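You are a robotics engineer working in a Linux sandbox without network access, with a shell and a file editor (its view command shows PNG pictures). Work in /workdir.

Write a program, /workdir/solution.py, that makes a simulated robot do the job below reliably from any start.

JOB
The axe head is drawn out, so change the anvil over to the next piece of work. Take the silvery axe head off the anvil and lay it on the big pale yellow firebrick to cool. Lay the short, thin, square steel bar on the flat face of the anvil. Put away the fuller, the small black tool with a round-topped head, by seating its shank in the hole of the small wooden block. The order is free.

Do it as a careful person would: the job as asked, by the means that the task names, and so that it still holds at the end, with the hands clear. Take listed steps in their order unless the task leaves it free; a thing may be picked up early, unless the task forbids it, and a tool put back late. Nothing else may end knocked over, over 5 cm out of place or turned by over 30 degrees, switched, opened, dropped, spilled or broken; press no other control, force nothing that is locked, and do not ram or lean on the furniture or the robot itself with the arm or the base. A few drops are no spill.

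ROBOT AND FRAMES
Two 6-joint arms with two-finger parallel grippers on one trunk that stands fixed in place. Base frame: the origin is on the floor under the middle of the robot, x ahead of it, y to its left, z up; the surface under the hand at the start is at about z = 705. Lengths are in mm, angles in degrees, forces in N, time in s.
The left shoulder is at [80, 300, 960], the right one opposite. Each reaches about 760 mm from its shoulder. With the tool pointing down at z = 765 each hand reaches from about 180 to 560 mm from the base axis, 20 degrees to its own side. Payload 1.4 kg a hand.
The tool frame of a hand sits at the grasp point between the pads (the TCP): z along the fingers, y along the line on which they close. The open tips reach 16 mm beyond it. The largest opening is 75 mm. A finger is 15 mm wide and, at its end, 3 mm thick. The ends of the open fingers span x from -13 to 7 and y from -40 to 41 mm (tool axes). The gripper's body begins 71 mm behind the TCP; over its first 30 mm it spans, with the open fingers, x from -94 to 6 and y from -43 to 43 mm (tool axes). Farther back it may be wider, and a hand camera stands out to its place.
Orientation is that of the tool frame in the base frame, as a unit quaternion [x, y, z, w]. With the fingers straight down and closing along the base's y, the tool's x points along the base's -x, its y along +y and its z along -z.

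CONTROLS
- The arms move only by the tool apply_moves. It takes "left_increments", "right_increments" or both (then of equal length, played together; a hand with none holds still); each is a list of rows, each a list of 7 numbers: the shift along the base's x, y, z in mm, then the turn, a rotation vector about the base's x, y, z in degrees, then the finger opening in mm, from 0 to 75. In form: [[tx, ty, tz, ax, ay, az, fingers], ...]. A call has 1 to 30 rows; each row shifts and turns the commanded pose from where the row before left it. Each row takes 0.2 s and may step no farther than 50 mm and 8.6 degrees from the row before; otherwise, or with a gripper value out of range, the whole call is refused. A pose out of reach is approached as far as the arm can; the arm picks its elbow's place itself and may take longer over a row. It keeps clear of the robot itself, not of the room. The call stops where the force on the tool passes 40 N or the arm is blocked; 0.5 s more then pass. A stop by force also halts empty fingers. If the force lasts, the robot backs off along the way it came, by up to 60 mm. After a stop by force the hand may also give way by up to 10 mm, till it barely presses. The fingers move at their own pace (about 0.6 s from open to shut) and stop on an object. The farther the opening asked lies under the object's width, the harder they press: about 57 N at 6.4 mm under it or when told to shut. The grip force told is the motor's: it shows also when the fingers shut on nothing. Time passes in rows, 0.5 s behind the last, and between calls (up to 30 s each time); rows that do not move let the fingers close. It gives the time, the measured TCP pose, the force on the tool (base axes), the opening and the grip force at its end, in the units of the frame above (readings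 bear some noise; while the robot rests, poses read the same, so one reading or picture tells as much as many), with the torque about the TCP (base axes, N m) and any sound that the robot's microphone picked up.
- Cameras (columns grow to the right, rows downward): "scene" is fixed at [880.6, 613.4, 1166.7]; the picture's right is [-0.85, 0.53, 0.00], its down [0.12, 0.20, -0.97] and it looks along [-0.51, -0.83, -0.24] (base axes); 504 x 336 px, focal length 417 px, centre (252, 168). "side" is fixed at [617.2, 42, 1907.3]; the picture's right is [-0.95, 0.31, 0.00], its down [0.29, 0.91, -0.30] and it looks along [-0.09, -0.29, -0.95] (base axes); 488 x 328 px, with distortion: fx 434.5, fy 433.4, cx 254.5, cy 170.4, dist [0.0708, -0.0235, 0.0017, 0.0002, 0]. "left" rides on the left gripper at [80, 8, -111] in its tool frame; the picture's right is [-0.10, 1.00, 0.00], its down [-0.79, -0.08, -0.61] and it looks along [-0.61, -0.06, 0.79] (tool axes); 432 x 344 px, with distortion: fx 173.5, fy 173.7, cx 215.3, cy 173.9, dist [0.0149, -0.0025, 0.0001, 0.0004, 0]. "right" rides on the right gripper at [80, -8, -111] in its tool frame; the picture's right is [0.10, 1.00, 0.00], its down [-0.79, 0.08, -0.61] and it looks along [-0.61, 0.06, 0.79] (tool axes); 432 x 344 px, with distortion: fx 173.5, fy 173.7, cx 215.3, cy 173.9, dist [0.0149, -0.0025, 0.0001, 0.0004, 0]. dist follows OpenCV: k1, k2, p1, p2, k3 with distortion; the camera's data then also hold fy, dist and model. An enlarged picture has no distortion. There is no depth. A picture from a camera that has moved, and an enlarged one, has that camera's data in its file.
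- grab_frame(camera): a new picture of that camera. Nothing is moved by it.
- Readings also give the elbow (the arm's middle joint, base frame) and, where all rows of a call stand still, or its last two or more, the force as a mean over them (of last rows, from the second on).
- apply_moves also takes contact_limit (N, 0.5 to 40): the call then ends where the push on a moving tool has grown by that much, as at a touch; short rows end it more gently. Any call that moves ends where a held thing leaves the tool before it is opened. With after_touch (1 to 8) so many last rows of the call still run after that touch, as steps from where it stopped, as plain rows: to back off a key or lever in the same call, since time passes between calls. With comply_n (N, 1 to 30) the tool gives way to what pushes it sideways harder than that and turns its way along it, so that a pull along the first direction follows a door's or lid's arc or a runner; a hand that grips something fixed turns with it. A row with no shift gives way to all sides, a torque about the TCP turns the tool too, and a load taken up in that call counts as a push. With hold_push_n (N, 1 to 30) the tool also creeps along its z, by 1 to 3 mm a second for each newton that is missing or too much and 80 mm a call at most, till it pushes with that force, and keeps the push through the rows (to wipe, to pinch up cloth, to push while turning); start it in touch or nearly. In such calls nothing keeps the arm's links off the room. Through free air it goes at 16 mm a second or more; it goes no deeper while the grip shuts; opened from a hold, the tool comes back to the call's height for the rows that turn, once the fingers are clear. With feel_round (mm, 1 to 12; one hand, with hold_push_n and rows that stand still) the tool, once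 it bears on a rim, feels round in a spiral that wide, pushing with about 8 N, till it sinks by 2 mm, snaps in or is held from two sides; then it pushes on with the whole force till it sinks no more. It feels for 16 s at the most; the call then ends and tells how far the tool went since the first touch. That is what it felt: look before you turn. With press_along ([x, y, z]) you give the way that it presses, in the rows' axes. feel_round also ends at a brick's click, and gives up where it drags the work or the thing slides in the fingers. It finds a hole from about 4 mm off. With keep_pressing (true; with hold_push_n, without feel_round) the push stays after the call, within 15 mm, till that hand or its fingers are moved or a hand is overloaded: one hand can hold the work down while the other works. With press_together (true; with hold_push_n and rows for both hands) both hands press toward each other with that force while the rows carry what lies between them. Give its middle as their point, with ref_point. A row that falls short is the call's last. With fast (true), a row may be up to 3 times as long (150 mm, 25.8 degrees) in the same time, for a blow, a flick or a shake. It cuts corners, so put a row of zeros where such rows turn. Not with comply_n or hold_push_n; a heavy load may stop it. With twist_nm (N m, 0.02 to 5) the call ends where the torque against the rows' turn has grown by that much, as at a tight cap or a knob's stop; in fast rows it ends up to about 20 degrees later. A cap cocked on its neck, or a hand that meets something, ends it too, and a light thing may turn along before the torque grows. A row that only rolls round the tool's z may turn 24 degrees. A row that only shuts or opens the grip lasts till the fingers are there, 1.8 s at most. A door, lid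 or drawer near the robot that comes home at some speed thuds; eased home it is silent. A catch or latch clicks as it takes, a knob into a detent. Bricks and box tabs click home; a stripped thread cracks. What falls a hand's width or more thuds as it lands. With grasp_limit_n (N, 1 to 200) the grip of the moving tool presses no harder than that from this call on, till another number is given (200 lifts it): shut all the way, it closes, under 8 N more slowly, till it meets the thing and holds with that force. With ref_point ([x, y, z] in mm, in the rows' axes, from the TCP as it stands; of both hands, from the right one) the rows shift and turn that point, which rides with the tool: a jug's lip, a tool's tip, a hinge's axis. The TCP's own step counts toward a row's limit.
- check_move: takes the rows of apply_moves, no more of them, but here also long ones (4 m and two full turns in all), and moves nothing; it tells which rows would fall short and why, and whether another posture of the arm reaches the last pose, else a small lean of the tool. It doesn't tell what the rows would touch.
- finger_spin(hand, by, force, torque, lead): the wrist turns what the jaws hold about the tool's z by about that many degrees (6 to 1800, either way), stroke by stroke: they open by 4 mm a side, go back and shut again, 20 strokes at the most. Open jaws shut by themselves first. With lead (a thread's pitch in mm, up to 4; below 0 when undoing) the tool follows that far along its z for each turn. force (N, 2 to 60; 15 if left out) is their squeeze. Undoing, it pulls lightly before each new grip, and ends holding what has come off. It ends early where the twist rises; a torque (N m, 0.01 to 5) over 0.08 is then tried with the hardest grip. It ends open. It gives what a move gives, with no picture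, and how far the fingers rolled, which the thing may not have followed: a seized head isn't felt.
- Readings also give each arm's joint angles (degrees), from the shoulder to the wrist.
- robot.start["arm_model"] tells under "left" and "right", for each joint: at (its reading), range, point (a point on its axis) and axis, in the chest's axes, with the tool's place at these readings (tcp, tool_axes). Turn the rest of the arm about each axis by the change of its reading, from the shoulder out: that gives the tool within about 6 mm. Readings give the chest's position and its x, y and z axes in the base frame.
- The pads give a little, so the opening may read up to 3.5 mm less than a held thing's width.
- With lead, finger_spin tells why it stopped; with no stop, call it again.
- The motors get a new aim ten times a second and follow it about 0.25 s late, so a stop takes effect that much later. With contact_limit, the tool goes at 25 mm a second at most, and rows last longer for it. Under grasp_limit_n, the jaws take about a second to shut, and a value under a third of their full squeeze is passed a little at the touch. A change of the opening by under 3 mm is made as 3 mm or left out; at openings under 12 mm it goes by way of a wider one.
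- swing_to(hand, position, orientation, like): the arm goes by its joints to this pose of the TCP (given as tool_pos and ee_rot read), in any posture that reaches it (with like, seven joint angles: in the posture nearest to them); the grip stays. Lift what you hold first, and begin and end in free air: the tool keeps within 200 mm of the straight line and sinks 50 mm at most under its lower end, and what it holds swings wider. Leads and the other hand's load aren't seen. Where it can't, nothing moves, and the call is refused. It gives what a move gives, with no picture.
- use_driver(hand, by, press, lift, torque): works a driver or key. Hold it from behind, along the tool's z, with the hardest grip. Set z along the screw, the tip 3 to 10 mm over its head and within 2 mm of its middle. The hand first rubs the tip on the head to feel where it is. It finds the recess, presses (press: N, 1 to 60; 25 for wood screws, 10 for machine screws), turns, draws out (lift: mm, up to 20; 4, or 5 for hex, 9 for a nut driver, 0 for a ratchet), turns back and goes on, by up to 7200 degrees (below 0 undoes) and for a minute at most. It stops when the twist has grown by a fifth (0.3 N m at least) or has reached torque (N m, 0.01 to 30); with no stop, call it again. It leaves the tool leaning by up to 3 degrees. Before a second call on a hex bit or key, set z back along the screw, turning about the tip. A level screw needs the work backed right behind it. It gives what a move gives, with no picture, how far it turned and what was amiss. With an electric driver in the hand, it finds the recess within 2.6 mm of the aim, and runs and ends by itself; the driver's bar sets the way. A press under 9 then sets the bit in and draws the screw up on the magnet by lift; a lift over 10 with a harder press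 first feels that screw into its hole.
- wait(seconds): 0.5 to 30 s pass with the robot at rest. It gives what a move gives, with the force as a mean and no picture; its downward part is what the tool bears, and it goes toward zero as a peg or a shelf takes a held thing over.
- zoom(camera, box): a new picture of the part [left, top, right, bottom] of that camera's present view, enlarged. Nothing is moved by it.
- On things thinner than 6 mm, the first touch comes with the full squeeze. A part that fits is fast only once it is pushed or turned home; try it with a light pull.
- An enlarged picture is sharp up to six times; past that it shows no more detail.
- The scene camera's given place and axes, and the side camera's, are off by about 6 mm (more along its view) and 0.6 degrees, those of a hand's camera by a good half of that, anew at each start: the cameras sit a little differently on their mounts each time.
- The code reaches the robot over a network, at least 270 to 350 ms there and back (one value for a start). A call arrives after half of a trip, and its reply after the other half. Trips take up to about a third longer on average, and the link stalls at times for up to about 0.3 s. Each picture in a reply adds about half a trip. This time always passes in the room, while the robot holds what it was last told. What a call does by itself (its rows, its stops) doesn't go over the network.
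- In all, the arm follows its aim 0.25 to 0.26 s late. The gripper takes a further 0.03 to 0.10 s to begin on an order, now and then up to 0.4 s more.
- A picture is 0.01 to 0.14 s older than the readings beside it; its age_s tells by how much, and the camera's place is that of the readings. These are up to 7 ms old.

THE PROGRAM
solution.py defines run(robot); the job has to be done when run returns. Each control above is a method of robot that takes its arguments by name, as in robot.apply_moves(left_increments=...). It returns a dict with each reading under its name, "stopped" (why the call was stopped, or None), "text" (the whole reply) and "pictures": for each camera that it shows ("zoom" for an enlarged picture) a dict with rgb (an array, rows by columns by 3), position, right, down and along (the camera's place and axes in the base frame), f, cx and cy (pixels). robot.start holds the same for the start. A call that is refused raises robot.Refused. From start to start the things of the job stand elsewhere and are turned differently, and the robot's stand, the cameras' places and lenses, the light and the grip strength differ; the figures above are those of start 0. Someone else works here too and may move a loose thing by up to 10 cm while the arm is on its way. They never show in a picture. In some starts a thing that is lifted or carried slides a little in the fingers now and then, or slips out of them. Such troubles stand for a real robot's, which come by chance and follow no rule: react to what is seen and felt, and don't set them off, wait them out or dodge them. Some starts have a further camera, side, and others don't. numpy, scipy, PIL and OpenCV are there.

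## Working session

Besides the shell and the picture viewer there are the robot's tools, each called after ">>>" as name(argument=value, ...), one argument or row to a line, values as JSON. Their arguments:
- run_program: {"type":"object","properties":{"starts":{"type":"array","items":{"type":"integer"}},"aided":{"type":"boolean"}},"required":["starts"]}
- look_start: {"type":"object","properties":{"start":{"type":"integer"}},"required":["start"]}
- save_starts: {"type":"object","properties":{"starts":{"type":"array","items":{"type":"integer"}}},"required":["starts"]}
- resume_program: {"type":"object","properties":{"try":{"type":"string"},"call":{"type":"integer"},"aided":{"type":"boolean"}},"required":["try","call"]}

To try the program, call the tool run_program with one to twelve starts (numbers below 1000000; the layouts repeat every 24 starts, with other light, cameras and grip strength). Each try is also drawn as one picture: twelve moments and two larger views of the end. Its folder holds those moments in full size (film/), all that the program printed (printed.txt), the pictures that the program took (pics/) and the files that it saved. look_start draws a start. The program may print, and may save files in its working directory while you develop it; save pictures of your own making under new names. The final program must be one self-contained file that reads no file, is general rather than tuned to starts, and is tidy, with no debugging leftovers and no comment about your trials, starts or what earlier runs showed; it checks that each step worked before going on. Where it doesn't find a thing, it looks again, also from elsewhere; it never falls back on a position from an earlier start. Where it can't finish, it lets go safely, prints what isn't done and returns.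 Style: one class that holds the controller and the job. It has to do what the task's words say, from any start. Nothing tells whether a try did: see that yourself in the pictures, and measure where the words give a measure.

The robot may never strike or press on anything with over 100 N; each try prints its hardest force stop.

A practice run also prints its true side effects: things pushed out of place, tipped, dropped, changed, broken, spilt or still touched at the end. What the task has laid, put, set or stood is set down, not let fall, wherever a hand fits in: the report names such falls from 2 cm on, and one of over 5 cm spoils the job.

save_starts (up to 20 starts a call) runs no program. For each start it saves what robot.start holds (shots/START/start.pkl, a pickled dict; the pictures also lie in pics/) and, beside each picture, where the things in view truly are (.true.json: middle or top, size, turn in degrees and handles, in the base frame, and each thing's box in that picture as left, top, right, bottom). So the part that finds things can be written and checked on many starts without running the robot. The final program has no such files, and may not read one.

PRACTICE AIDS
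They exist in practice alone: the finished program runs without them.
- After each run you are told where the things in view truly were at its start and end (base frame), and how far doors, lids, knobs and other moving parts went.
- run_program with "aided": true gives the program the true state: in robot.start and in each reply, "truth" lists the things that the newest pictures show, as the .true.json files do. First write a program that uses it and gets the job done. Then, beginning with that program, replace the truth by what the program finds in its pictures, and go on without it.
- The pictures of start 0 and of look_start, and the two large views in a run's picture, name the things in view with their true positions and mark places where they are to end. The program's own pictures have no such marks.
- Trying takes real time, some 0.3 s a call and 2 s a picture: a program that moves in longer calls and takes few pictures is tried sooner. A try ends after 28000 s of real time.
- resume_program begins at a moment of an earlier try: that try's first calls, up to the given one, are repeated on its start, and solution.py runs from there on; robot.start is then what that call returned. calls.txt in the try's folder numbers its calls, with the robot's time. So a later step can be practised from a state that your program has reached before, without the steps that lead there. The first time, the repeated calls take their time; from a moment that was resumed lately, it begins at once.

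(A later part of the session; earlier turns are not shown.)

View /workdir/pics/a.png

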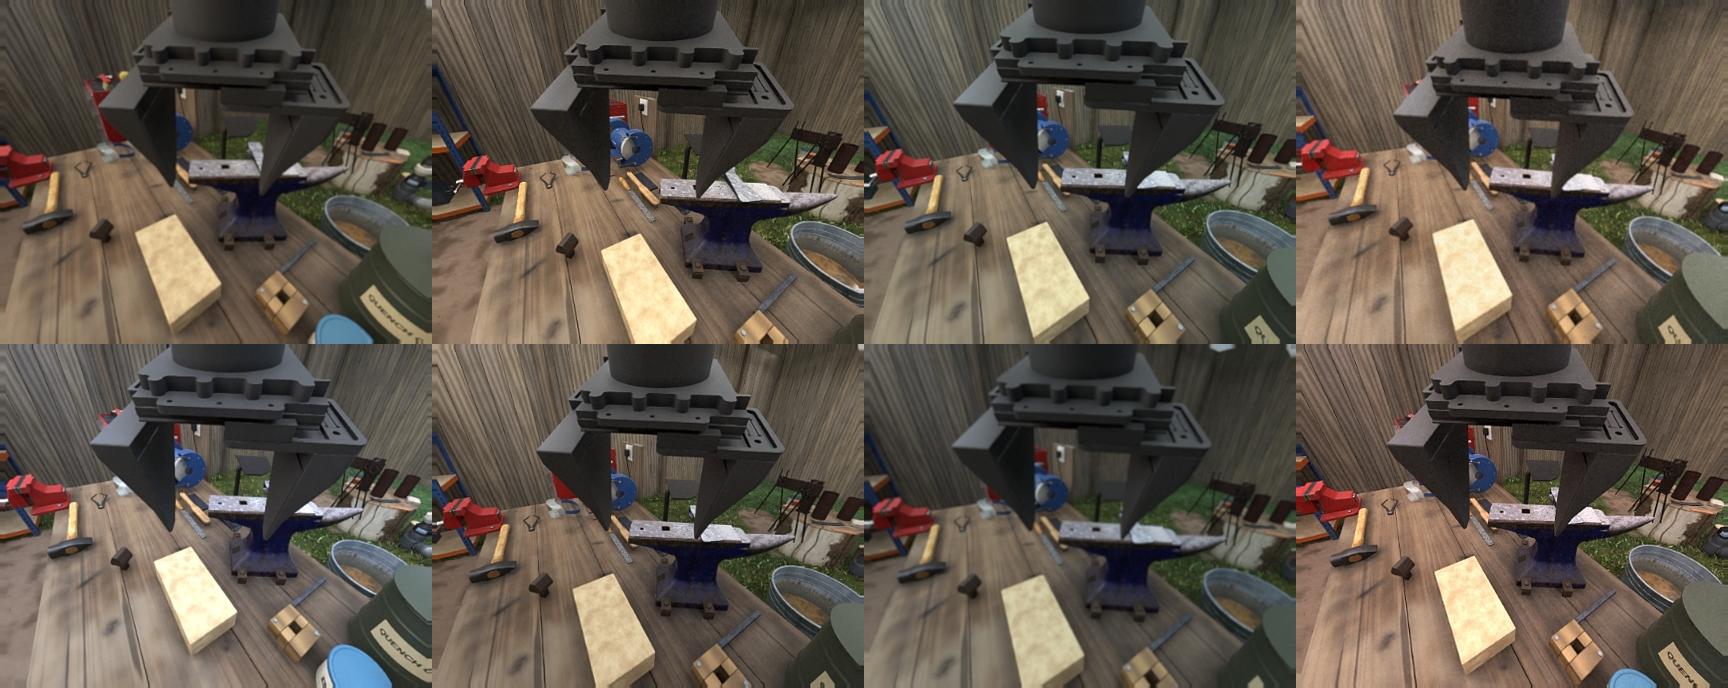

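```bash
cd /workdir; ls; wc -l src/*; cat src/a_kin.py
```

```text
c1.py
data.py
dev.py
errmodel.py
exp1.py
exp2.py
exp3.py
exp4.py
exp5.py
f1.py
geo.py
harness.py
kin.py
ld.py
lib0.py
m1.py
m2.py
m3.py
m4.py
m5.py
mont.py
pics
runs
sfm.py
shots
solution.py
src
start0
t_cal.py
tab.txt
  167 src/a_kin.py
  183 src/b_cal.py
   86 src/c_fit.py
   35 src/d_things.py
  136 src/g_job.py
  607 total
"""Change the anvil over: axe head to the firebrick, bar to the anvil, fuller to its block.

The hand cameras do all the seeing.  Matched features calibrate each arm, the things are found
by fitting their shapes to the pictures, and every grasp and set-down is planned from those fits.
Lengths are in mm and angles in degrees; a pose is a 4 x 4 matrix in the base frame.
"""
from itertools import product
from types import SimpleNamespace as Record

import cv2
import numpy as np
from scipy import ndimage
from scipy.spatial import ConvexHull, cKDTree
from scipy.spatial.transform import Rotation

X, Y, Z = np.eye(3)
JOINTS = [0, 1, 3, 4, 5, 6]
FRICTION_LAG = np.array([0.22, 0.65, -0.5, 0.45, 0.35, 0.38])  # degrees
JOINT_LEVER = np.array([9, 9, 7, 5, 5, 4])  # mm per degree
JOINT_GIVE = np.array([0.7, 0.7, 0.7, 1.4, 5.7, 5.7])  # degrees per N m
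LINK_KG = (1.3, 1.0, 0.5, 0.9)
BENCH_Z = 705.0

# An arm's errors: joint offsets, joint sag per N m, shift and turn of the camera on its mount.
ERROR_GUESS = np.array([0] * 6 + [0, 0.03, 0.02, 0.4, 0.2, 0] + [0.0] * 6)
ERROR_SPREAD = np.array([0.1, 0.1, 0.1, 3, 3, 3] + [1e-3, 0.02, 0.02, 0.1, 0.15, 0.1] + [1.5, 1.5, 6] + [0.3] * 3)
SLACK_SPREAD = 0.12

# Where a hand looks over the bench from: heading, radius, height, lean and roll.
SURVEY = [(-32, 360, 360, 20, 0), (-20, 350, 290, 4, 0), (-14, 470, 370, 34, -55), (-4, 440, 330, 24, 60),
          (8, 340, 380, 22, 0), (24, 350, 290, 5, -30), (38, 440, 320, 28, 10)]


# ---------------------------------------------------------------- geometry

def unit(v):
    return v / np.maximum(np.linalg.norm(v, axis=-1, keepdims=True), 1e-12)


def dot(a, b):
    return (a * b).sum(-1)


def wrap(angle, period=360.0):
    return (angle + period / 2) % period - period / 2


def pose(place=(0, 0, 0), turn=(0, 0, 0)):
    """Poses from places and rotation vectors."""
    place, turn = np.broadcast_arrays(np.asarray(place, float), np.asarray(turn, float))
    out = np.zeros(place.shape[:-1] + (4, 4))
    matrices = Rotation.from_rotvec(np.radians(turn).reshape(-1, 3)).as_matrix()
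    out[..., :3, :3] = matrices.reshape(place.shape + (3,))
    out[..., :3, 3] = place
    out[..., 3, 3] = 1
    return out


def spin(axis, angle, through=(0, 0, 0)):
    """Turns about an axis through a point."""
    out = pose(turn=np.asarray(angle, float)[..., None] * axis)
    out[..., :3, 3] = through - turned(out, through)
    return out


def turned(frame, vectors):
    return (frame[..., :3, :3] @ np.asarray(vectors, float)[..., None])[..., 0]


def placed(frame, points):
    return turned(frame, points) + frame[..., :3, 3]


def inverse(frame):
    out = np.zeros_like(frame)
    out[..., :3, :3] = np.swapaxes(frame[..., :3, :3], -1, -2)
    out[..., :3, 3] = -turned(out, frame[..., :3, 3])
    out[..., 3, 3] = 1
    return out


def nudged(frame, change):
    """A pose shifted, and turned about its own origin, along the base axes."""
    out = pose(turn=change[..., 3:]) @ frame
    out[..., :3, 3] = frame[..., :3, 3] + change[..., :3]
    return out


def turn_between(a, b):
    """Rotation vectors, in base axes, that take poses a to poses b."""
    change = b[..., :3, :3] @ np.swapaxes(a[..., :3, :3], -1, -2)
    turns = Rotation.from_matrix(change.reshape(-1, 3, 3)).as_rotvec(degrees=True)
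    return turns.reshape(change.shape[:-1])


def angle_about(axis, a, b):
    return np.degrees(np.arctan2(dot(axis, np.cross(a, b)), dot(a, b) - dot(a, axis) * dot(b, axis)))


def hand_pose(place, heading, lean, roll=0.0):
    """The tool leaning from straight down toward a heading, then rolled about its own z."""
    return pose(place) @ spin(Z, heading) @ spin(Y, 180 - np.asarray(lean, float)) @ spin(Z, roll)


def between(a, b, step=30.0, turn=6.0):
    """Poses along the straight way from a to b, without a."""
    shift, rotation = b[:3, 3] - a[:3, 3], turn_between(a, b)
    count = max(1, int(np.ceil(max(np.linalg.norm(shift) / step, np.linalg.norm(rotation) / turn))))
    return nudged(a, np.arange(1, count + 1)[:, None] / count * np.concatenate([shift, rotation]))


# ---------------------------------------------------------------- arm kinematics

def arm_from(start, hand):
    model, chest = start["arm_model"][hand], np.array(start["chest position"])
    arm = Record(name=hand, at=np.array(model["at"])[JOINTS], limits=np.array(model["range"])[JOINTS],
                 points=np.array(model["point"])[JOINTS] + chest, axes=unit(np.array(model["axis"])[JOINTS]))
    axes = Rotation.from_matrix(np.array(model["tool_axes"]).T).as_rotvec(degrees=True)
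    arm.tool = pose(np.array(model["tcp"]) + chest, axes)
    arm.base = arm.points[0]
    arm.wrist = arm.points[4] + arm.axes[4] * dot(arm.points[5] - arm.points[4], arm.axes[4])
    arm.home = backward(arm, hand_pose([arm.base[0] + 340, arm.base[1], BENCH_Z + 180], 0, 0))
    return arm


def forward(arm, q):
    """Tool poses, and the joints' points and axes, for joint angles."""
    frame, points, axes = pose(np.zeros(np.shape(q)[:-1] + (3,))), [], []
    for i in range(6):
        points.append(placed(frame, arm.points[i]))
        axes.append(turned(frame, arm.axes[i]))
        frame = frame @ spin(arm.axes[i], q[..., i] - arm.at[i], arm.points[i])
    return frame @ arm.tool, np.stack(points, -2), np.stack(axes, -2)


def backward(arm, tool):
    """Joint angles (elbow up) for tool poses; the elbow angle goes negative beyond the reach."""
    (a1, a2, _, _, a5, a6), (p1, p2, p3, p4) = arm.axes, arm.points[:4]
    motion = tool @ inverse(arm.tool)
    d1 = angle_about(a1, arm.wrist - p1, placed(motion, arm.wrist) - p1)
    motion = spin(a1, -d1, p1) @ motion
    roll_axis = turned(motion, a6)
    side = np.degrees(np.arcsin(np.clip(dot(roll_axis, a2), -1, 1)) - np.arcsin(dot(a6, a2)))
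    d5 = side * np.sign(dot(np.cross(a5, a6), a2))
    pitch = angle_about(a2, turned(spin(a5, d5), a6), roll_axis)
    d6 = angle_about(a6, a5, turned(inverse(spin(a2, pitch) @ spin(a5, d5)) @ motion, a5))
    span = placed(motion, arm.wrist) - turned(spin(a2, pitch), arm.wrist - p4) - p2
    upper, fore, length = np.linalg.norm(p3 - p2), np.linalg.norm(p4 - p3), np.linalg.norm(span, axis=-1)
    bend = np.degrees(np.arccos(np.clip((length ** 2 - upper ** 2 - fore ** 2) / (2 * upper * fore), -1, 1)))
    d3 = bend - angle_about(a2, p3 - p2, p4 - p3)
    d2 = angle_about(a2, p3 - p2 + turned(spin(a2, d3), p4 - p3), span)
    q = wrap(arm.at + np.stack([d1, d2, d3, pitch - d2 - d3, d5, d6], -1))
    q[..., 2] = arm.at[2] + d3 - np.maximum(length - upper - fore, 0)
    return q


def gravity_torques(arm, q, load):
    """Torques (N m) that the links and a load (kg) at the TCP put on the joints."""
    tool, points, axes = forward(arm, q)
    p = np.moveaxis(points, -2, 0)
    centres = [(p[1] + p[2]) / 2, (p[2] + p[3]) / 2, p[4], p[5] + 50 * tool[..., :3, 2], tool[..., :3, 3]]
    torques = np.zeros(np.shape(q))
    for centre, kg, last in zip(centres, LINK_KG + (load,), (1, 2, 3, 5, 5)):
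        moment = dot(np.cross(centre[..., None, :] - points, -0.0098 * Z), axes)
        torques += np.asarray(kg)[..., None] * moment * (np.arange(6) <= last)
    return torques
```

```bash
cd /workdir; cat src/b_cal.py src/c_fit.py
```

```text
# ---------------------------------------------------------------- solids

def solid(points):
    """A convex solid: its corners, face planes and the edges with the two faces beside each."""
    hull = ConvexHull(np.asarray(points, float))
    edges = [(*(set(hull.simplices[i]) & set(hull.simplices[j])), i, j)
             for i, others in enumerate(hull.neighbors) for j in others
             if i < j and dot(hull.equations[i, :3], hull.equations[j, :3]) < 0.9995]
    edges = np.array(edges)
    return Record(corners=hull.points[hull.vertices], planes=np.unique(hull.equations.round(5), axis=0),
                  ends=hull.points[edges[:, :2]], sides=hull.equations[edges[:, 2:], :3])


def corners(xs, ys, zs):
    return list(product(xs, ys, zs))


def depth_outside(solids, points):
    """How far points lie outside the nearest of some solids (negative inside)."""
    return np.min([(points @ s.planes[:, :3].T + s.planes[:, 3]).max(-1) for s in solids], axis=0)


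def hidden(solids, eye, points, slack=1.0):
    """Which points are screened from the eye by solids (all in one frame)."""
    out = np.zeros(points.shape[:-1], bool)
    for s in solids:
        height = s.planes[:, :3] @ eye + s.planes[:, 3] + slack
        rate = (points - eye) @ s.planes[:, :3].T
        meet = -height / np.where(np.abs(rate) < 1e-9, 1e-9, rate)
        enter, leave = np.where(rate < 0, meet, 0).max(-1), np.where(rate < 0, 1, meet).min(-1)
        out |= np.maximum(enter, 0) < np.minimum(leave, 1)
    return out


def hand_solids(gap):
    """The gripper in its tool frame: finger tips, finger roots, slides, body and wrist."""
    sections = [(16, -9, 3.5), (-6, -17, 8), (-34, -40, 17), (-58, -90, 33), (-74, -94, 33)]
    parts = [solid([p for z, x, thick in pair for p in corners((x, 7), (side * gap / 2, side * (gap / 2 + thick)), [z])])
             for pair in zip(sections, sections[1:]) for side in (-1, 1)]
    return parts + [solid(corners((-94, 8), (-46, 46), (-101, -66))), solid(corners((-80, -8), (-36, 36), (-200, -101)))]


# ---------------------------------------------------------------- pictures

def view_from(picture, camera):
    """A pinhole view from a camera pose whose axes are the picture's right, down and along."""
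    rgb, f, centre = picture["rgb"], float(picture["f"]), np.array([picture["cx"], picture["cy"]], float)
    if picture.get("dist") is not None:
        lens = np.array([[f, 0, centre[0]], [0, f, centre[1]], [0, 0, 1]])
        real = lens.copy()
        real[1, 1] = picture.get("fy", f)
        maps = cv2.initUndistortRectifyMap(real, np.array(picture["dist"], float), None, lens, rgb.shape[1::-1], cv2.CV_32FC1)
        rgb = cv2.remap(rgb, *maps, cv2.INTER_CUBIC, borderMode=cv2.BORDER_REPLICATE)
    return Record(rgb=rgb, tone=np.log(rgb.astype(np.float32) + 12), f=f, centre=centre, pose=camera)


def reported_camera(picture):
    axes = np.column_stack([picture[k] for k in ("right", "down", "along")])
    return pose(picture["position"], Rotation.from_matrix(axes).as_rotvec(degrees=True))


def project(view, points):
    local = (points - view.pose[:3, 3]) @ view.pose[:3, :3]
    return view.f * local[..., :2] / np.maximum(local[..., 2:], 1e-3) + view.centre


def sight_lines(view, pixels):
    """Unit rays through pixels, in the camera's axes."""
    return unit(np.concatenate([(pixels - view.centre) / view.f, np.ones(pixels.shape[:-1] + (1,))], -1))


def sample(image, pixels):
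    """Bilinear samples of an image at pixels of any shape; zero outside it."""
    flat = np.clip(pixels.reshape(-1, 2), -1e4, 1e4).astype(np.float32)
    padded = np.resize(flat, (len(flat) // 1024 + 1, 1024, 2))
    values = cv2.remap(image, padded, None, cv2.INTER_LINEAR)
    return values.reshape((-1,) + image.shape[2:])[:len(flat)].reshape(pixels.shape[:-1] + image.shape[2:])


def shadow_of(view, solids, frame):
    """The pixels that solids cover."""
    mask = np.zeros(view.rgb.shape[:2], np.uint8)
    for s in solids:
        points = placed(frame, s.corners)
        if ((points - view.pose[:3, 3]) @ view.pose[:3, 2]).min() > 5:
            cv2.fillConvexPoly(mask, cv2.convexHull(np.int32(project(view, points) * 8)), 1, shift=3)
    return mask


def find_features(view):
    grey = np.uint8(255 * (cv2.cvtColor(view.rgb, cv2.COLOR_RGB2GRAY) / 255) ** 0.6)
    sift = cv2.SIFT_create(900, contrastThreshold=0.008, edgeThreshold=8, enable_precise_upscale=True)
    spots, marks = sift.detectAndCompute(grey, np.uint8(view.clear > 0.5))
    if len(spots) < 2:
        return np.zeros((0, 3)), np.zeros((0, 128), np.float32)
    return sight_lines(view, np.array([s.pt for s in spots])), np.sqrt(marks / marks.sum(1, keepdims=True))


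def match_features(a, b, gate):
    """Pairs of rays that show the same spot, agreeing with the known poses within a gate (radians)."""
    if min(len(a.rays), len(b.rays)) < 10:
        return np.zeros((0, 2, 3))
    likeness = a.marks @ b.marks.T
    best = likeness.argmax(1)
    second, first = np.sqrt(np.maximum(2 - 2 * np.partition(likeness, -2, axis=1)[:, -2:], 1e-9)).T
    keep = (first < 0.8 * second) & (likeness.argmax(0)[best] == np.arange(len(best)))
    pairs = np.stack([a.rays[keep], b.rays[best[keep]]], 1)
    pairs = pairs[np.abs(ray_misses(pairs, a.pose, b.pose)) < gate]
    if len(pairs) < 10:
        return pairs[:0]
    if gate > 0.02:
        flat = pairs[..., :2] / pairs[..., 2:]
        _, good = cv2.findEssentialMat(flat[:, 0].copy(), flat[:, 1].copy(), np.eye(3), cv2.USAC_MAGSAC, 0.999, 0.006)
        pairs = pairs[:0] if good is None or good.sum() < 10 else pairs[good.ravel() > 0]
    return pairs[::len(pairs) // 120 + 1]


def ray_misses(pairs, a, b):
    """The angles by which pairs of rays from cameras a and b miss each other."""
    ray_a, ray_b, line = turned(a, pairs[:, 0]), turned(b, pairs[:, 1]), unit(b[..., :3, 3] - a[..., :3, 3])
    normal_a, normal_b = np.cross(ray_a, line), np.cross(ray_b, line)
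    return dot(normal_a, ray_b) / np.sqrt(dot(normal_a, normal_a) + dot(normal_b, normal_b) + 1e-9)


# ---------------------------------------------------------------- arm calibration

def corrected(arm):
    """The arm with its calibrated joint offsets; its home place is taken to be as read."""
    actual = Record(at=arm.at - arm.error[:6], points=arm.points, axes=arm.axes, tool=arm.tool)
    shift = (forward(arm, arm.home)[0] - forward(actual, arm.home)[0])[:3, 3] * (X + Y)
    actual.points, actual.wrist, actual.tool = arm.points + shift, arm.wrist + shift, pose(shift) @ arm.tool
    return actual


def extra_torques(arm, q, load):
    return gravity_torques(arm, q, load) - gravity_torques(arm, arm.home, 0.0)


def sag(arm, q, load):
    return arm.error[6:12] * extra_torques(arm, q, load)


def station_cameras(arm):
    """True camera poses at the arm's picture stations, and how the errors and the slack move them."""
    q, load, slack, mount = (np.array([getattr(s, k) for s in arm.stations]) for k in ("q", "load", "slack", "mount"))
    tool, points, axes = forward(corrected(arm), q + sag(arm, q, load) + slack)
    cameras = tool @ mount @ pose(arm.error[12:15], arm.error[15:])
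    by_joint = np.concatenate([np.cross(np.radians(axes), cameras[:, None, :3, 3] - points), axes], -1)
    chain = np.zeros((len(q), 6, len(arm.error) + 6 * len(q)))
    for i, (camera, joints, torques) in enumerate(zip(cameras, by_joint, extra_torques(arm, q, load))):
        chain[i, :, :18] = np.hstack([joints.T, joints.T * torques, np.kron(np.eye(2), camera[:3, :3])])
        chain[i, :, 18 + 6 * i:24 + 6 * i] = joints.T
    return cameras, chain.reshape(6 * len(q), -1)


def calibrate(arm, scales):
    """Adjust the arm's errors till the matched features meet, at shrinking robust scales (radians)."""
    size = 6 * len(arm.stations)
    weight = np.concatenate([ERROR_SPREAD, np.full(size, SLACK_SPREAD)]) ** -2.0
    first, second = arm.links.T
    columns = np.column_stack([6 * first[:, None] + np.arange(6), 6 * second[:, None] + np.arange(6)])
    for scale in scales if len(arm.pairs) else ():
        cameras, chain = station_cameras(arm)
        misses = ray_misses(arm.pairs, cameras[first], cameras[second])
        slopes = np.zeros((len(misses), 12))
        for k, step in enumerate(np.eye(6) * 1e-3):
            moved = nudged(cameras, step)
            slopes[:, k] = (ray_misses(arm.pairs, moved[first], cameras[second]) - misses) * 1e3
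            slopes[:, 6 + k] = (ray_misses(arm.pairs, cameras[first], moved[second]) - misses) * 1e3
        trusted = slopes * (0.25 / (scale * (1 + (misses / scale / 1.5) ** 2)) ** 2)[:, None]
        normal = np.bincount((columns[:, :, None] * size + columns[:, None]).ravel(),
                             (trusted[:, :, None] * slopes[:, None]).ravel(), size * size).reshape(size, size)
        pull = np.bincount(columns.ravel(), (trusted * misses[:, None]).ravel(), size)
        state = np.concatenate([arm.error - ERROR_GUESS] + [s.slack for s in arm.stations])
        state -= np.linalg.solve(chain.T @ normal @ chain + np.diag(weight), chain.T @ pull + weight * state)
        arm.error = ERROR_GUESS + state[:18]
        for station, slack in zip(arm.stations, state[18:].reshape(-1, 6)):
            station.slack = slack
    arm.actual = corrected(arm)
    for station, camera in zip(arm.stations, station_cameras(arm)[0]):
        for view in station.views:
            view.pose = camera


# ---------------------------------------------------------------- fitting shapes to pictures

def shape_from(parts, piece):
    """A shape of convex parts, with its outer edges cut into short pieces."""
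    pieces = []
    for part in parts:
        others = [p for p in parts if p is not part]
        for (a, b), sides in zip(part.ends, part.sides):
            count = max(1, round(np.linalg.norm(b - a) / piece))
            for share in (np.arange(count) + 0.5) / count:
                if not others or depth_outside(others, a + share * (b - a)) > 0.2:
                    pieces.append([a + share * (b - a), (b - a) / count, *sides])
    pieces = np.array(pieces)
    return Record(parts=parts, middles=pieces[:, 0], runs=pieces[:, 1], sides=pieces[:, 2:],
                  corners=np.concatenate([p.corners for p in parts]))


def outline(shape, frame, view, screens):
    """The edge pieces that a view shows, with their pixel normals pointing outward."""
    eye = placed(inverse(frame), view.pose[:3, 3])
    facing = dot(shape.sides, (eye - shape.middles)[:, None]) > 0
    rim = facing.sum(1) == 1
    keep = rim | facing.all(1) & (dot(shape.sides[:, 0], shape.sides[:, 1]) < 0.7)
    keep[keep] = ~hidden(shape.parts, eye, shape.middles[keep], 0.3)
    points = placed(frame, shape.middles[keep])
    pixels = project(view, points)
    seen = sample(view.clear, pixels) > 0.9
    for other, place in screens:
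        back = inverse(place)
        seen &= ~hidden(other.parts, placed(back, view.pose[:3, 3]), placed(back, points), -1.5)
    keep[keep] = seen
    points, pixels = points[seen], pixels[seen]
    runs = project(view, points + turned(frame, shape.runs[keep])) - pixels
    normals = unit(runs[:, ::-1] * [1, -1])
    outward = project(view, points + turned(frame, shape.sides[keep].sum(1))) - pixels
    return Record(points=points, pixels=pixels, runs=runs, rim=rim[keep],
                  normals=normals * np.where(dot(normals, outward) < 0, -1, 1)[:, None],
                  scale=view.f / np.maximum((points - view.pose[:3, 3]) @ view.pose[:3, 2], 5))


def profiles(image, edge, offsets):
    """An image across each edge piece, averaged along the piece."""
    across = edge.pixels[:, None] + offsets[..., None] * edge.normals[:, None]
    return sample(image, across[:, :, None] + edge.runs[:, None, None] * np.linspace(-0.4, 0.4, 4)[:, None]).mean(2)


def nearest_steps(view, edge, reach):
    """How far (pixels) from each piece the picture's tone steps, and how clearly (0 to 1)."""
    step = np.maximum(reach * edge.scale / 6, 0.7)
    tones = profiles(view.tone, edge, step[:, None] * np.arange(-8, 9))
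    rise = np.linalg.norm(tones[:, 2:] - tones[:, :-2], axis=-1)
    best = 1 + (rise * np.exp(-np.linspace(-1, 1, 15) ** 2))[:, 1:-1].argmax(1)
    left, peak, right = (rise[np.arange(len(best)), best + k] for k in (-1, 0, 1))
    fine = np.clip((right - left) / np.maximum(4 * peak - 2 * left - 2 * right, 1e-6), -1, 1)
    return (best - 7 + fine) * step, peak ** 2 / (peak ** 2 + 0.15 ** 2)


def fit_pose(shape, frame, views, spread, reaches, screens=()):
    """Move a shape onto the edges in the views; spread says how freely it shifts and turns."""
    moved, score, normal = np.zeros(6), 0.0, np.diag(np.asarray(spread, float) ** -2)
    start = frame
    for reach in reaches:
        slopes, gaps, weights, lengths, slack = [], [], [], [], []
        for view in views:
            edge = outline(shape, frame, view, screens)
            gap, clarity = nearest_steps(view, edge, reach)
            push = np.column_stack([edge.normals, -dot(edge.normals, edge.pixels - view.centre) / view.f]) @ view.pose[:3, :3].T
            slopes.append(np.hstack([push, np.radians(np.cross(edge.points - frame[:3, 3], push))]))
            gaps.append(gap / edge.scale)
            weights.append(clarity)
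            lengths.append(np.linalg.norm(edge.runs, axis=1) / edge.scale * np.where(edge.rim, 1, 0.4))
            slack.append(0.5 + 0.7 / edge.scale)
        slopes, gaps, weights, lengths, slack = map(np.concatenate, (slopes, gaps, weights, lengths, slack))
        if len(gaps) < 6:
            return Record(frame=frame, score=0.0)
        change = np.zeros(6)
        for tolerance in (reach, reach / 2, reach / 4):
            misfit = (gaps - slopes @ change) / np.maximum(tolerance, slack)
            trust = weights * lengths / 10 / slack ** 2 / (1 + misfit ** 2) ** 2
            change = np.linalg.solve(normal + (slopes.T * trust) @ slopes, slopes.T @ (trust * gaps) - normal @ moved)
        score = np.average(weights / (1 + ((gaps - slopes @ change) / slack) ** 2), weights=lengths)
        moved += change
        frame = nudged(start, moved)
    return Record(frame=frame, score=score)
```

```bash
cd /workdir; cat src/d_things.py src/g_job.py; cat dev.py ld.py data.py exp5.py
```

```text
# ---------------------------------------------------------------- the things

def ring(outer, inner, heights):
    """Four convex parts between an outer and an inner quadrilateral."""
    return [solid([(*p, z) for p in (outer[i - 1], outer[i], inner[i - 1], inner[i]) for z in heights]) for i in range(4)]


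def rectangle(x, y, middle=(0, 0)):
    return np.array([(-x, -y), (x, -y), (x, y), (-x, y)]) / 2 + middle


def fuller_parts():
    arc = [(11.4 * np.cos(a), 59.4 + 11.4 * np.sin(a)) for a in np.radians([31, 50, 70, 90])]
    head = [(x, side * y, z) for x in (-21.7, 21.7) for side in (-1, 1) for y, z in [(20, 36.4), (20, 47.8)] + arc]
    return [solid(head), solid(corners((-8.85, 8.85), (-8.85, 8.85), (0, 36.4)))]


def axe_parts():
    """Slices from the bit to the poll; the origin is under the waist."""
    bit = corners([-81], [-43], (0.5, 4.5)) + corners([-93], [10], (0.5, 4.5))
    cuts = [bit] + [corners([x], ys, zs) for x, ys, zs in [
        (-60, (-35, 11), (0.5, 8)), (-25, (-20.5, 12), (0.5, 13)), (2, (-12.6, 15.6), (0.5, 17.8)),
        (22, (-15.2, 16.7), (-0.5, 18)), (45, (-21.4, 18.8), (-6, 20.5)), (70, (-20.4, 16.2), (-7.7, 21.4))]]
    return [solid(a + b) for a, b in zip(cuts, cuts[1:])]


SHAPES = dict(
    brick=shape_from([solid(corners((-115, 115), (-57, 57), (0, 64)))], 14),
    block=shape_from(ring(rectangle(80, 70), rectangle(21, 21), (0, 44)), 7),
    anvil=shape_from(ring([(-187, -39), (89, -33), (89, 37), (-187, 37)], rectangle(21, 20.5, (-94, 2)), (-0.8, 0)), 11),
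    bar=shape_from([solid(corners((-85, 85), (-6, 6), (-6, 6)))], 8),
    fuller=shape_from(fuller_parts(), 7),
    axe=shape_from(axe_parts(), 10))


# ---------------------------------------------------------------- the controller and the job

class AnvilChange:
    def __init__(self, robot):
        self.robot = robot
        self.arms = [arm_from(robot.start, hand) for hand in ("right", "left")]
        self.note(robot.start)
        for arm in self.arms:
            arm.error, arm.stations, arm.station, arm.held, arm.load = ERROR_GUESS.copy(), [], None, None, 0.0
            arm.pairs, arm.links = np.zeros((0, 2, 3)), np.zeros((0, 2), int)
            arm.actual, arm.aim, arm.opening = corrected(arm), arm.read, 75.0
            arm.trim = np.zeros(6)
            arm.picture = robot.start["pictures"][arm.name]
            arm.mount = inverse(arm.read) @ reported_camera(arm.picture)
            arm.calibrated = False

    # ------------------------------------------------------------ moving

    def note(self, reply):
        for arm in self.arms:
            arm.q = np.array(reply[arm.name + "_joint angles"])[JOINTS]
            arm.read = forward(arm, arm.q)[0]
            arm.gap = reply[arm.name + "_finger_gap"]

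    def joints(self, arm):
        """The joint angles as they are, for the calibrated arm."""
        return arm.q + sag(arm, arm.q, arm.load)

    def tool(self, arm):
        return forward(arm.actual, self.joints(arm))[0]

    def send(self, arm, aims, rest=1, **options):
        """Play commanded poses, one to a row, and rest; tells whether they ran to the end."""
        rows = []
        for aim in aims:
            for step in between(arm.aim, aim, 48, 8.4):
                rows.append([*(step - arm.aim)[:3, 3], *turn_between(arm.aim, step), arm.opening])
                arm.aim = step
        rows = np.array(rows + [[0] * 6 + [arm.opening]] * rest, float).tolist()
        arm.station = None
        for first in range(0, len(rows), 30):
            reply = self.robot.apply_moves(**{arm.name + "_increments": rows[first:first + 30]}, **options)
            self.note(reply)
            if reply["stopped"] or "out of reach" in reply["text"]:
                arm.aim = arm.read
                return False
        return True

    def follow(self, arm, corners_, pace, shake=False, **options):
        """Move through joint angles at about a pace (mm a row), easing in and out.

        A small shake that dies away at the end frees the joints from their friction.
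        """
        knots = np.array([self.joints(arm), *corners_])
        lengths = np.linalg.norm(np.diff(knots, axis=0) * JOINT_LEVER, axis=1) + 1e-6
        marks = np.concatenate([[0], np.cumsum(lengths)])
        count = int(marks[-1] / pace * 1.4) + 2
        swing = np.concatenate([np.full(count, 1.9), np.linspace(2.3, 0.3, 15), [0]]) if shake else np.zeros(count)
        share = (1 - np.cos(np.pi * np.minimum(np.arange(1, len(swing) + 1) / count, 1))) / 2
        path = np.column_stack([np.interp(share * marks[-1], marks, joint) for joint in knots.T])
        droop = JOINT_GIVE * (gravity_torques(arm, path, arm.load) - gravity_torques(arm, path, 0.0))
        path += arm.trim - droop - sag(arm, path, arm.load) + np.outer(swing * (-1) ** np.arange(len(swing)), FRICTION_LAG)
        return self.send(arm, forward(arm, path)[0], **options)

    def slide(self, arm, goal, pace=8.0, **options):
        """Move the tool in a straight line."""
        return self.follow(arm, backward(arm.actual, between(self.tool(arm), goal, 10, 3)), pace, **options)

    def settle(self, arm, goal, within):
        """Bring the tool to a pose in free air, trimming the commands by the readings."""
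        for _ in range(4):
            if not self.slide(arm, goal, shake=True):
                return False
            arm.trim = arm.trim + 0.8 * np.clip(backward(arm.actual, goal) - self.joints(arm), -3, 3)
            if np.linalg.norm((self.tool(arm) - goal)[:3, 3]) < within:
                break
        return True

    # ------------------------------------------------------------ looking

    def snap(self, arm, box):
        """A picture with the arm at rest."""
        for _ in range(4):
            reply = self.robot.zoom(camera=arm.name, box=box) if box else self.robot.grab_frame(camera=arm.name)
            picture, = reply["pictures"].values()
            if np.linalg.norm(placed(arm.read, arm.mount[:3, 3]) - picture["position"]) < 1.5:
                break
            self.note(self.robot.wait(seconds=0.6))
            arm.station = None
        return picture

    def look(self, arm, at=None, width=None):
        """Take a picture, enlarged to show a width around a place if one is given, and calibrate on it."""
        mount, box = arm.mount @ pose(arm.error[12:15], arm.error[15:]), None
        if at is not None:
            wide = view_from(arm.picture, self.tool(arm) @ mount)
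            size = np.array(wide.rgb.shape[1::-1])
            depth = max(placed(inverse(wide.pose), at)[2], 50)
            half = size / 2 * np.clip(width * wide.f / depth / size[1], 1 / 6, 1)
            middle = np.clip(project(wide, at), half, size - half)
            box = [int(v) for v in (*(middle - half), *(middle + half))]
        picture = self.snap(arm, box)
        if arm.station is None:
            arm.station = Record(q=arm.q, load=arm.load, slack=np.zeros(6), views=[],
                                 mount=inverse(arm.read) @ reported_camera(picture))
            arm.stations.append(arm.station)
        view = view_from(picture, self.tool(arm) @ mount)
        covered = shadow_of(view, hand_solids(arm.gap), self.tool(arm))
        view.clear = 1 - cv2.dilate(covered, np.ones((2 * int(view.f * 0.015) + 1,) * 2)).astype(np.float32)
        view.rays, view.marks = find_features(view)
        for index, station in enumerate(arm.stations[:-1]):
            for other in station.views:
                pairs = match_features(other, view, 0.015 if arm.calibrated else 0.1)
                arm.pairs = np.concatenate([arm.pairs, pairs])
                arm.links = np.concatenate([arm.links, np.tile([index, len(arm.stations) - 1], (len(pairs), 1))])
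        arm.station.views.append(view)
        if arm.calibrated:
            calibrate(arm, (0.004, 0.002, 0.0015))
        return view

    def perch(self, arm, heading, radius, height, lean, roll=0):
        """A pose high over the bench; heading and roll count toward the robot's middle."""
        inward = -np.sign(arm.base[1])
        place = [*(arm.base + turned(spin(Z, heading * inward), radius * X))[:2], BENCH_Z + height]
        return hand_pose(place, heading * inward, lean, roll * inward)

    def survey(self, arm):
        """Look over the bench from above, and calibrate the arm on what is seen."""
        self.slide(arm, pose(Z * max(BENCH_Z + 290 - arm.read[2, 3], 0)) @ self.tool(arm), 30)
        for stand in SURVEY:
            self.follow(arm, [backward(arm.actual, self.perch(arm, *stand))], 40)
            self.look(arm)
        calibrate(arm, (0.04, 0.02, 0.01, 0.006, 0.004, 0.003, 0.002, 0.002, 0.0015, 0.0015))
        arm.calibrated = True


# ---- development tail
import pickle, time
np.set_printoptions(precision=1, suppress=True, linewidth=200)
class Spy:
    def __init__(s, robot):
        s.r = robot; s.start = robot.start; s.Refused = robot.Refused; s.calls = []; s.truth = {t['name']: t for t in robot.start.get('truth', [])}
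    def __getattr__(s, name):
        def call(**k):
            r = getattr(s.r, name)(**k)
            for t in r.get('truth', []): s.truth[t['name']] = t
            s.calls.append((name, k, {a: b for a, b in r.items() if a not in ('truth',)}, dict(s.truth)))
            if r.get('stopped'): print('   STOP', len(s.calls), r['stopped'])
            return r
        return call
    def save(s, extra=None): pickle.dump({'start': s.start, 'calls': s.calls, 'extra': extra}, open('log.pkl', 'wb'))
import pickle,sys,time,glob
for f in sorted(glob.glob('src/[a-e]_*.py')): exec(compile(open(f).read(),f,'exec'))
np.set_printoptions(precision=2,suppress=True,linewidth=190)
from mont import montage
def draw(v,items,box=None,mag=2,flip=True):
    im=cv2.resize(v.rgb[...,::-1],None,fx=mag,fy=mag,interpolation=cv2.INTER_CUBIC); im=np.uint8(255*(im/255.)**0.7); P=[]
    for sh,F in items:
        e=outline(sh,F,v,()); P.append(e.pixels)
        for p,r,rim in zip(e.pixels,e.runs,e.rim):
            a=((p-r*.3+.5)*mag-.5)*8; b=((p+r*.3+.5)*mag-.5)*8
            cv2.line(im,tuple(np.int32(a).tolist()),tuple(np.int32(b).tolist()),(0,255,0) if rim else (0,200,255),1,cv2.LINE_AA,3)
    if box and len(P[0]):
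        c=(P[0].min(0)+P[0].max(0))/2*mag; h=(P[0].max(0)-P[0].min(0)).max()*mag*box/2
        M=np.array([[1,0,h-c[0]],[0,1,h-c[1]]])*(200/h); im=cv2.warpAffine(im,M,(400,400),flags=cv2.INTER_LINEAR)
    return im[::-1,::-1].copy() if flip else im
def describe(F): return f'{F[:3,3]} yaw {np.degrees(np.arctan2(F[1,0],F[0,0])):.1f} tilt {np.degrees(np.arccos(np.clip(F[2,2],-1,1))):.1f}'
def scatter(x,y,c,xr,yr,size=(800,400),step=(50,5)):
    im=np.full((size[1],size[0],3),255,np.uint8); u=lambda x:int((x-xr[0])/(xr[1]-xr[0])*size[0]); w=lambda y:int((yr[1]-y)/(yr[1]-yr[0])*size[1])
    for g in np.arange(np.ceil(xr[0]/step[0])*step[0],xr[1],step[0]): cv2.line(im,(u(g),0),(u(g),size[1]),(220,220,220)); cv2.putText(im,f'{g:g}',(u(g),size[1]-4),0,.4,(0,0,0))
    for g in np.arange(np.ceil(yr[0]/step[1])*step[1],yr[1],step[1]): cv2.line(im,(0,w(g)),(size[0],w(g)),(220,220,220)); cv2.putText(im,f'{g:g}',(0,w(g)),0,.4,(0,0,0))
    c=np.asarray(c,float); col=cv2.applyColorMap(np.uint8(255*(c-c.min())/(np.ptp(c)+1e-9))[:,None],cv2.COLORMAP_JET)[:,0]
    for a,b,k in zip(x,y,col): cv2.circle(im,(u(a),w(b)),2,k.tolist(),-1)
    return im
def ortho(v,F,xs,ys,z,res,g=20):
    gx,gy=np.meshgrid(np.arange(*xs,res),np.arange(ys[1],ys[0],-res)); P=placed(F,np.stack([gx,gy,np.full_like(gx,z)],-1))
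    im=sample(v.rgb,project(v,P))[...,::-1].copy(); im=np.uint8(255*(im/255.)**0.8)
    for x in range(-400,401,g):
        for y in range(-400,401,g): cv2.circle(im,(int((x-xs[0])/res),int((ys[1]-y)/res)),1,(0,255,0),-1)
        if xs[0]<x<xs[1] and x%(2*g)==0: u=int((x-xs[0])/res); cv2.putText(im,str(x),(u-10,12),0,0.4,(0,255,255),1)
        if ys[0]<x<ys[1] and x%(2*g)==0: w=int((ys[1]-x)/res); cv2.putText(im,str(x),(2,w+4),0,0.4,(0,255,255),1)
    return im
exec(open('ld.py').read())
def load(run):
    arms=pickle.load(open(f'runs/{run}/arms.pkl','rb'))
    for a in arms:
        a.views=[v for s in a.stations for v in s.views]
        for v in a.views: v.tone=np.log(v.rgb.astype(np.float32)+12); v.clear=v.clear.astype(np.float32)
    return arms
def true_frames(T):
    F={}
    def c(n): t=T[n]; return np.array(t.get('centre',t.get('top'))),t['yaw']
    for k,n,f in (('brick','yellow firebrick',lambda p,y:pose(p-[0,0,32],[0,0,y])),('block','hole in the wooden block',lambda p,y:pose(p-[0,0,9],[0,0,y])),
        ('anvil','anvil face',lambda p,y:pose(p,[0,0,y])),('bar','short square bar',lambda p,y:pose(p,[0,0,y])),
        ('fuller','bottom fuller',lambda p,y:pose(p-[0,0,35],[0,0,y+90])),('axe','axe head forging',lambda p,y:pose(p,[0,0,y+180])@pose([10,11,-6]))):
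        if n in T: F[k]=f(*c(n))
    return F
RUNS=[f'009_start{i}' for i in (1,2,6,13,14,15,16,17)]
def run(robot):
    spy=Spy(robot); job=AnvilChange(spy); R,L=job.arms; rng=np.random.default_rng(0); D=np.array([.22,.65,.5,.45,.35,.38]); log=[]
    def to(q,n): job.send(R,forward(R,np.linspace(backward(R,R.aim),q,n+1)[1:])[0])
    job.send(R,between(R.aim,pose([0,0,120])@R.aim))
    for T0 in (hand_pose([450,-400,880],-40,30),hand_pose([520,-20,900],10,40)):
        q0=backward(R,T0); to(backward(R,hand_pose([420,-300,1020],0,20)),14); to(q0,16)
        for name in ('plain','ramp','d1','d2','d2s','d2l','d3'):
            E=[];P=[]
            for k in range(5):
                q=q0+rng.normal(size=6)*1.2; qa=R.q
                if name=='plain': to(q,5)
                elif name=='ramp': to(q+D*np.clip((q-qa)*5,-1,1),12)
                else:
                    to(q,4)
                    per,n,sg,a0={'d1':(1,20,[1,1,-1,1,1,1],2.5),'d2':(2,12,[1,1,-1,1,1,1],1.5),'d2s':(2,12,[1]*6,1.5),'d2l':(2,12,[1,1,-1,1,1,1],2.0),'d3':(3,9,[1,1,-1,1,1,1],1.5)}[name]
                    A=np.repeat(np.linspace(a0,.3,n)*(-1)**np.arange(n),per)
                    job.send(R,forward(R,q+np.r_[A,0][:,None]*D*sg)[0])
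                E.append(R.q-q); P.append(np.linalg.norm((R.read-forward(R,q)[0])[:3,3]))
            print(name,'mean',np.round(np.mean(E,0),2).tolist(),'sd',np.round(np.std(E,0),2).tolist(),np.round(P,1))
```

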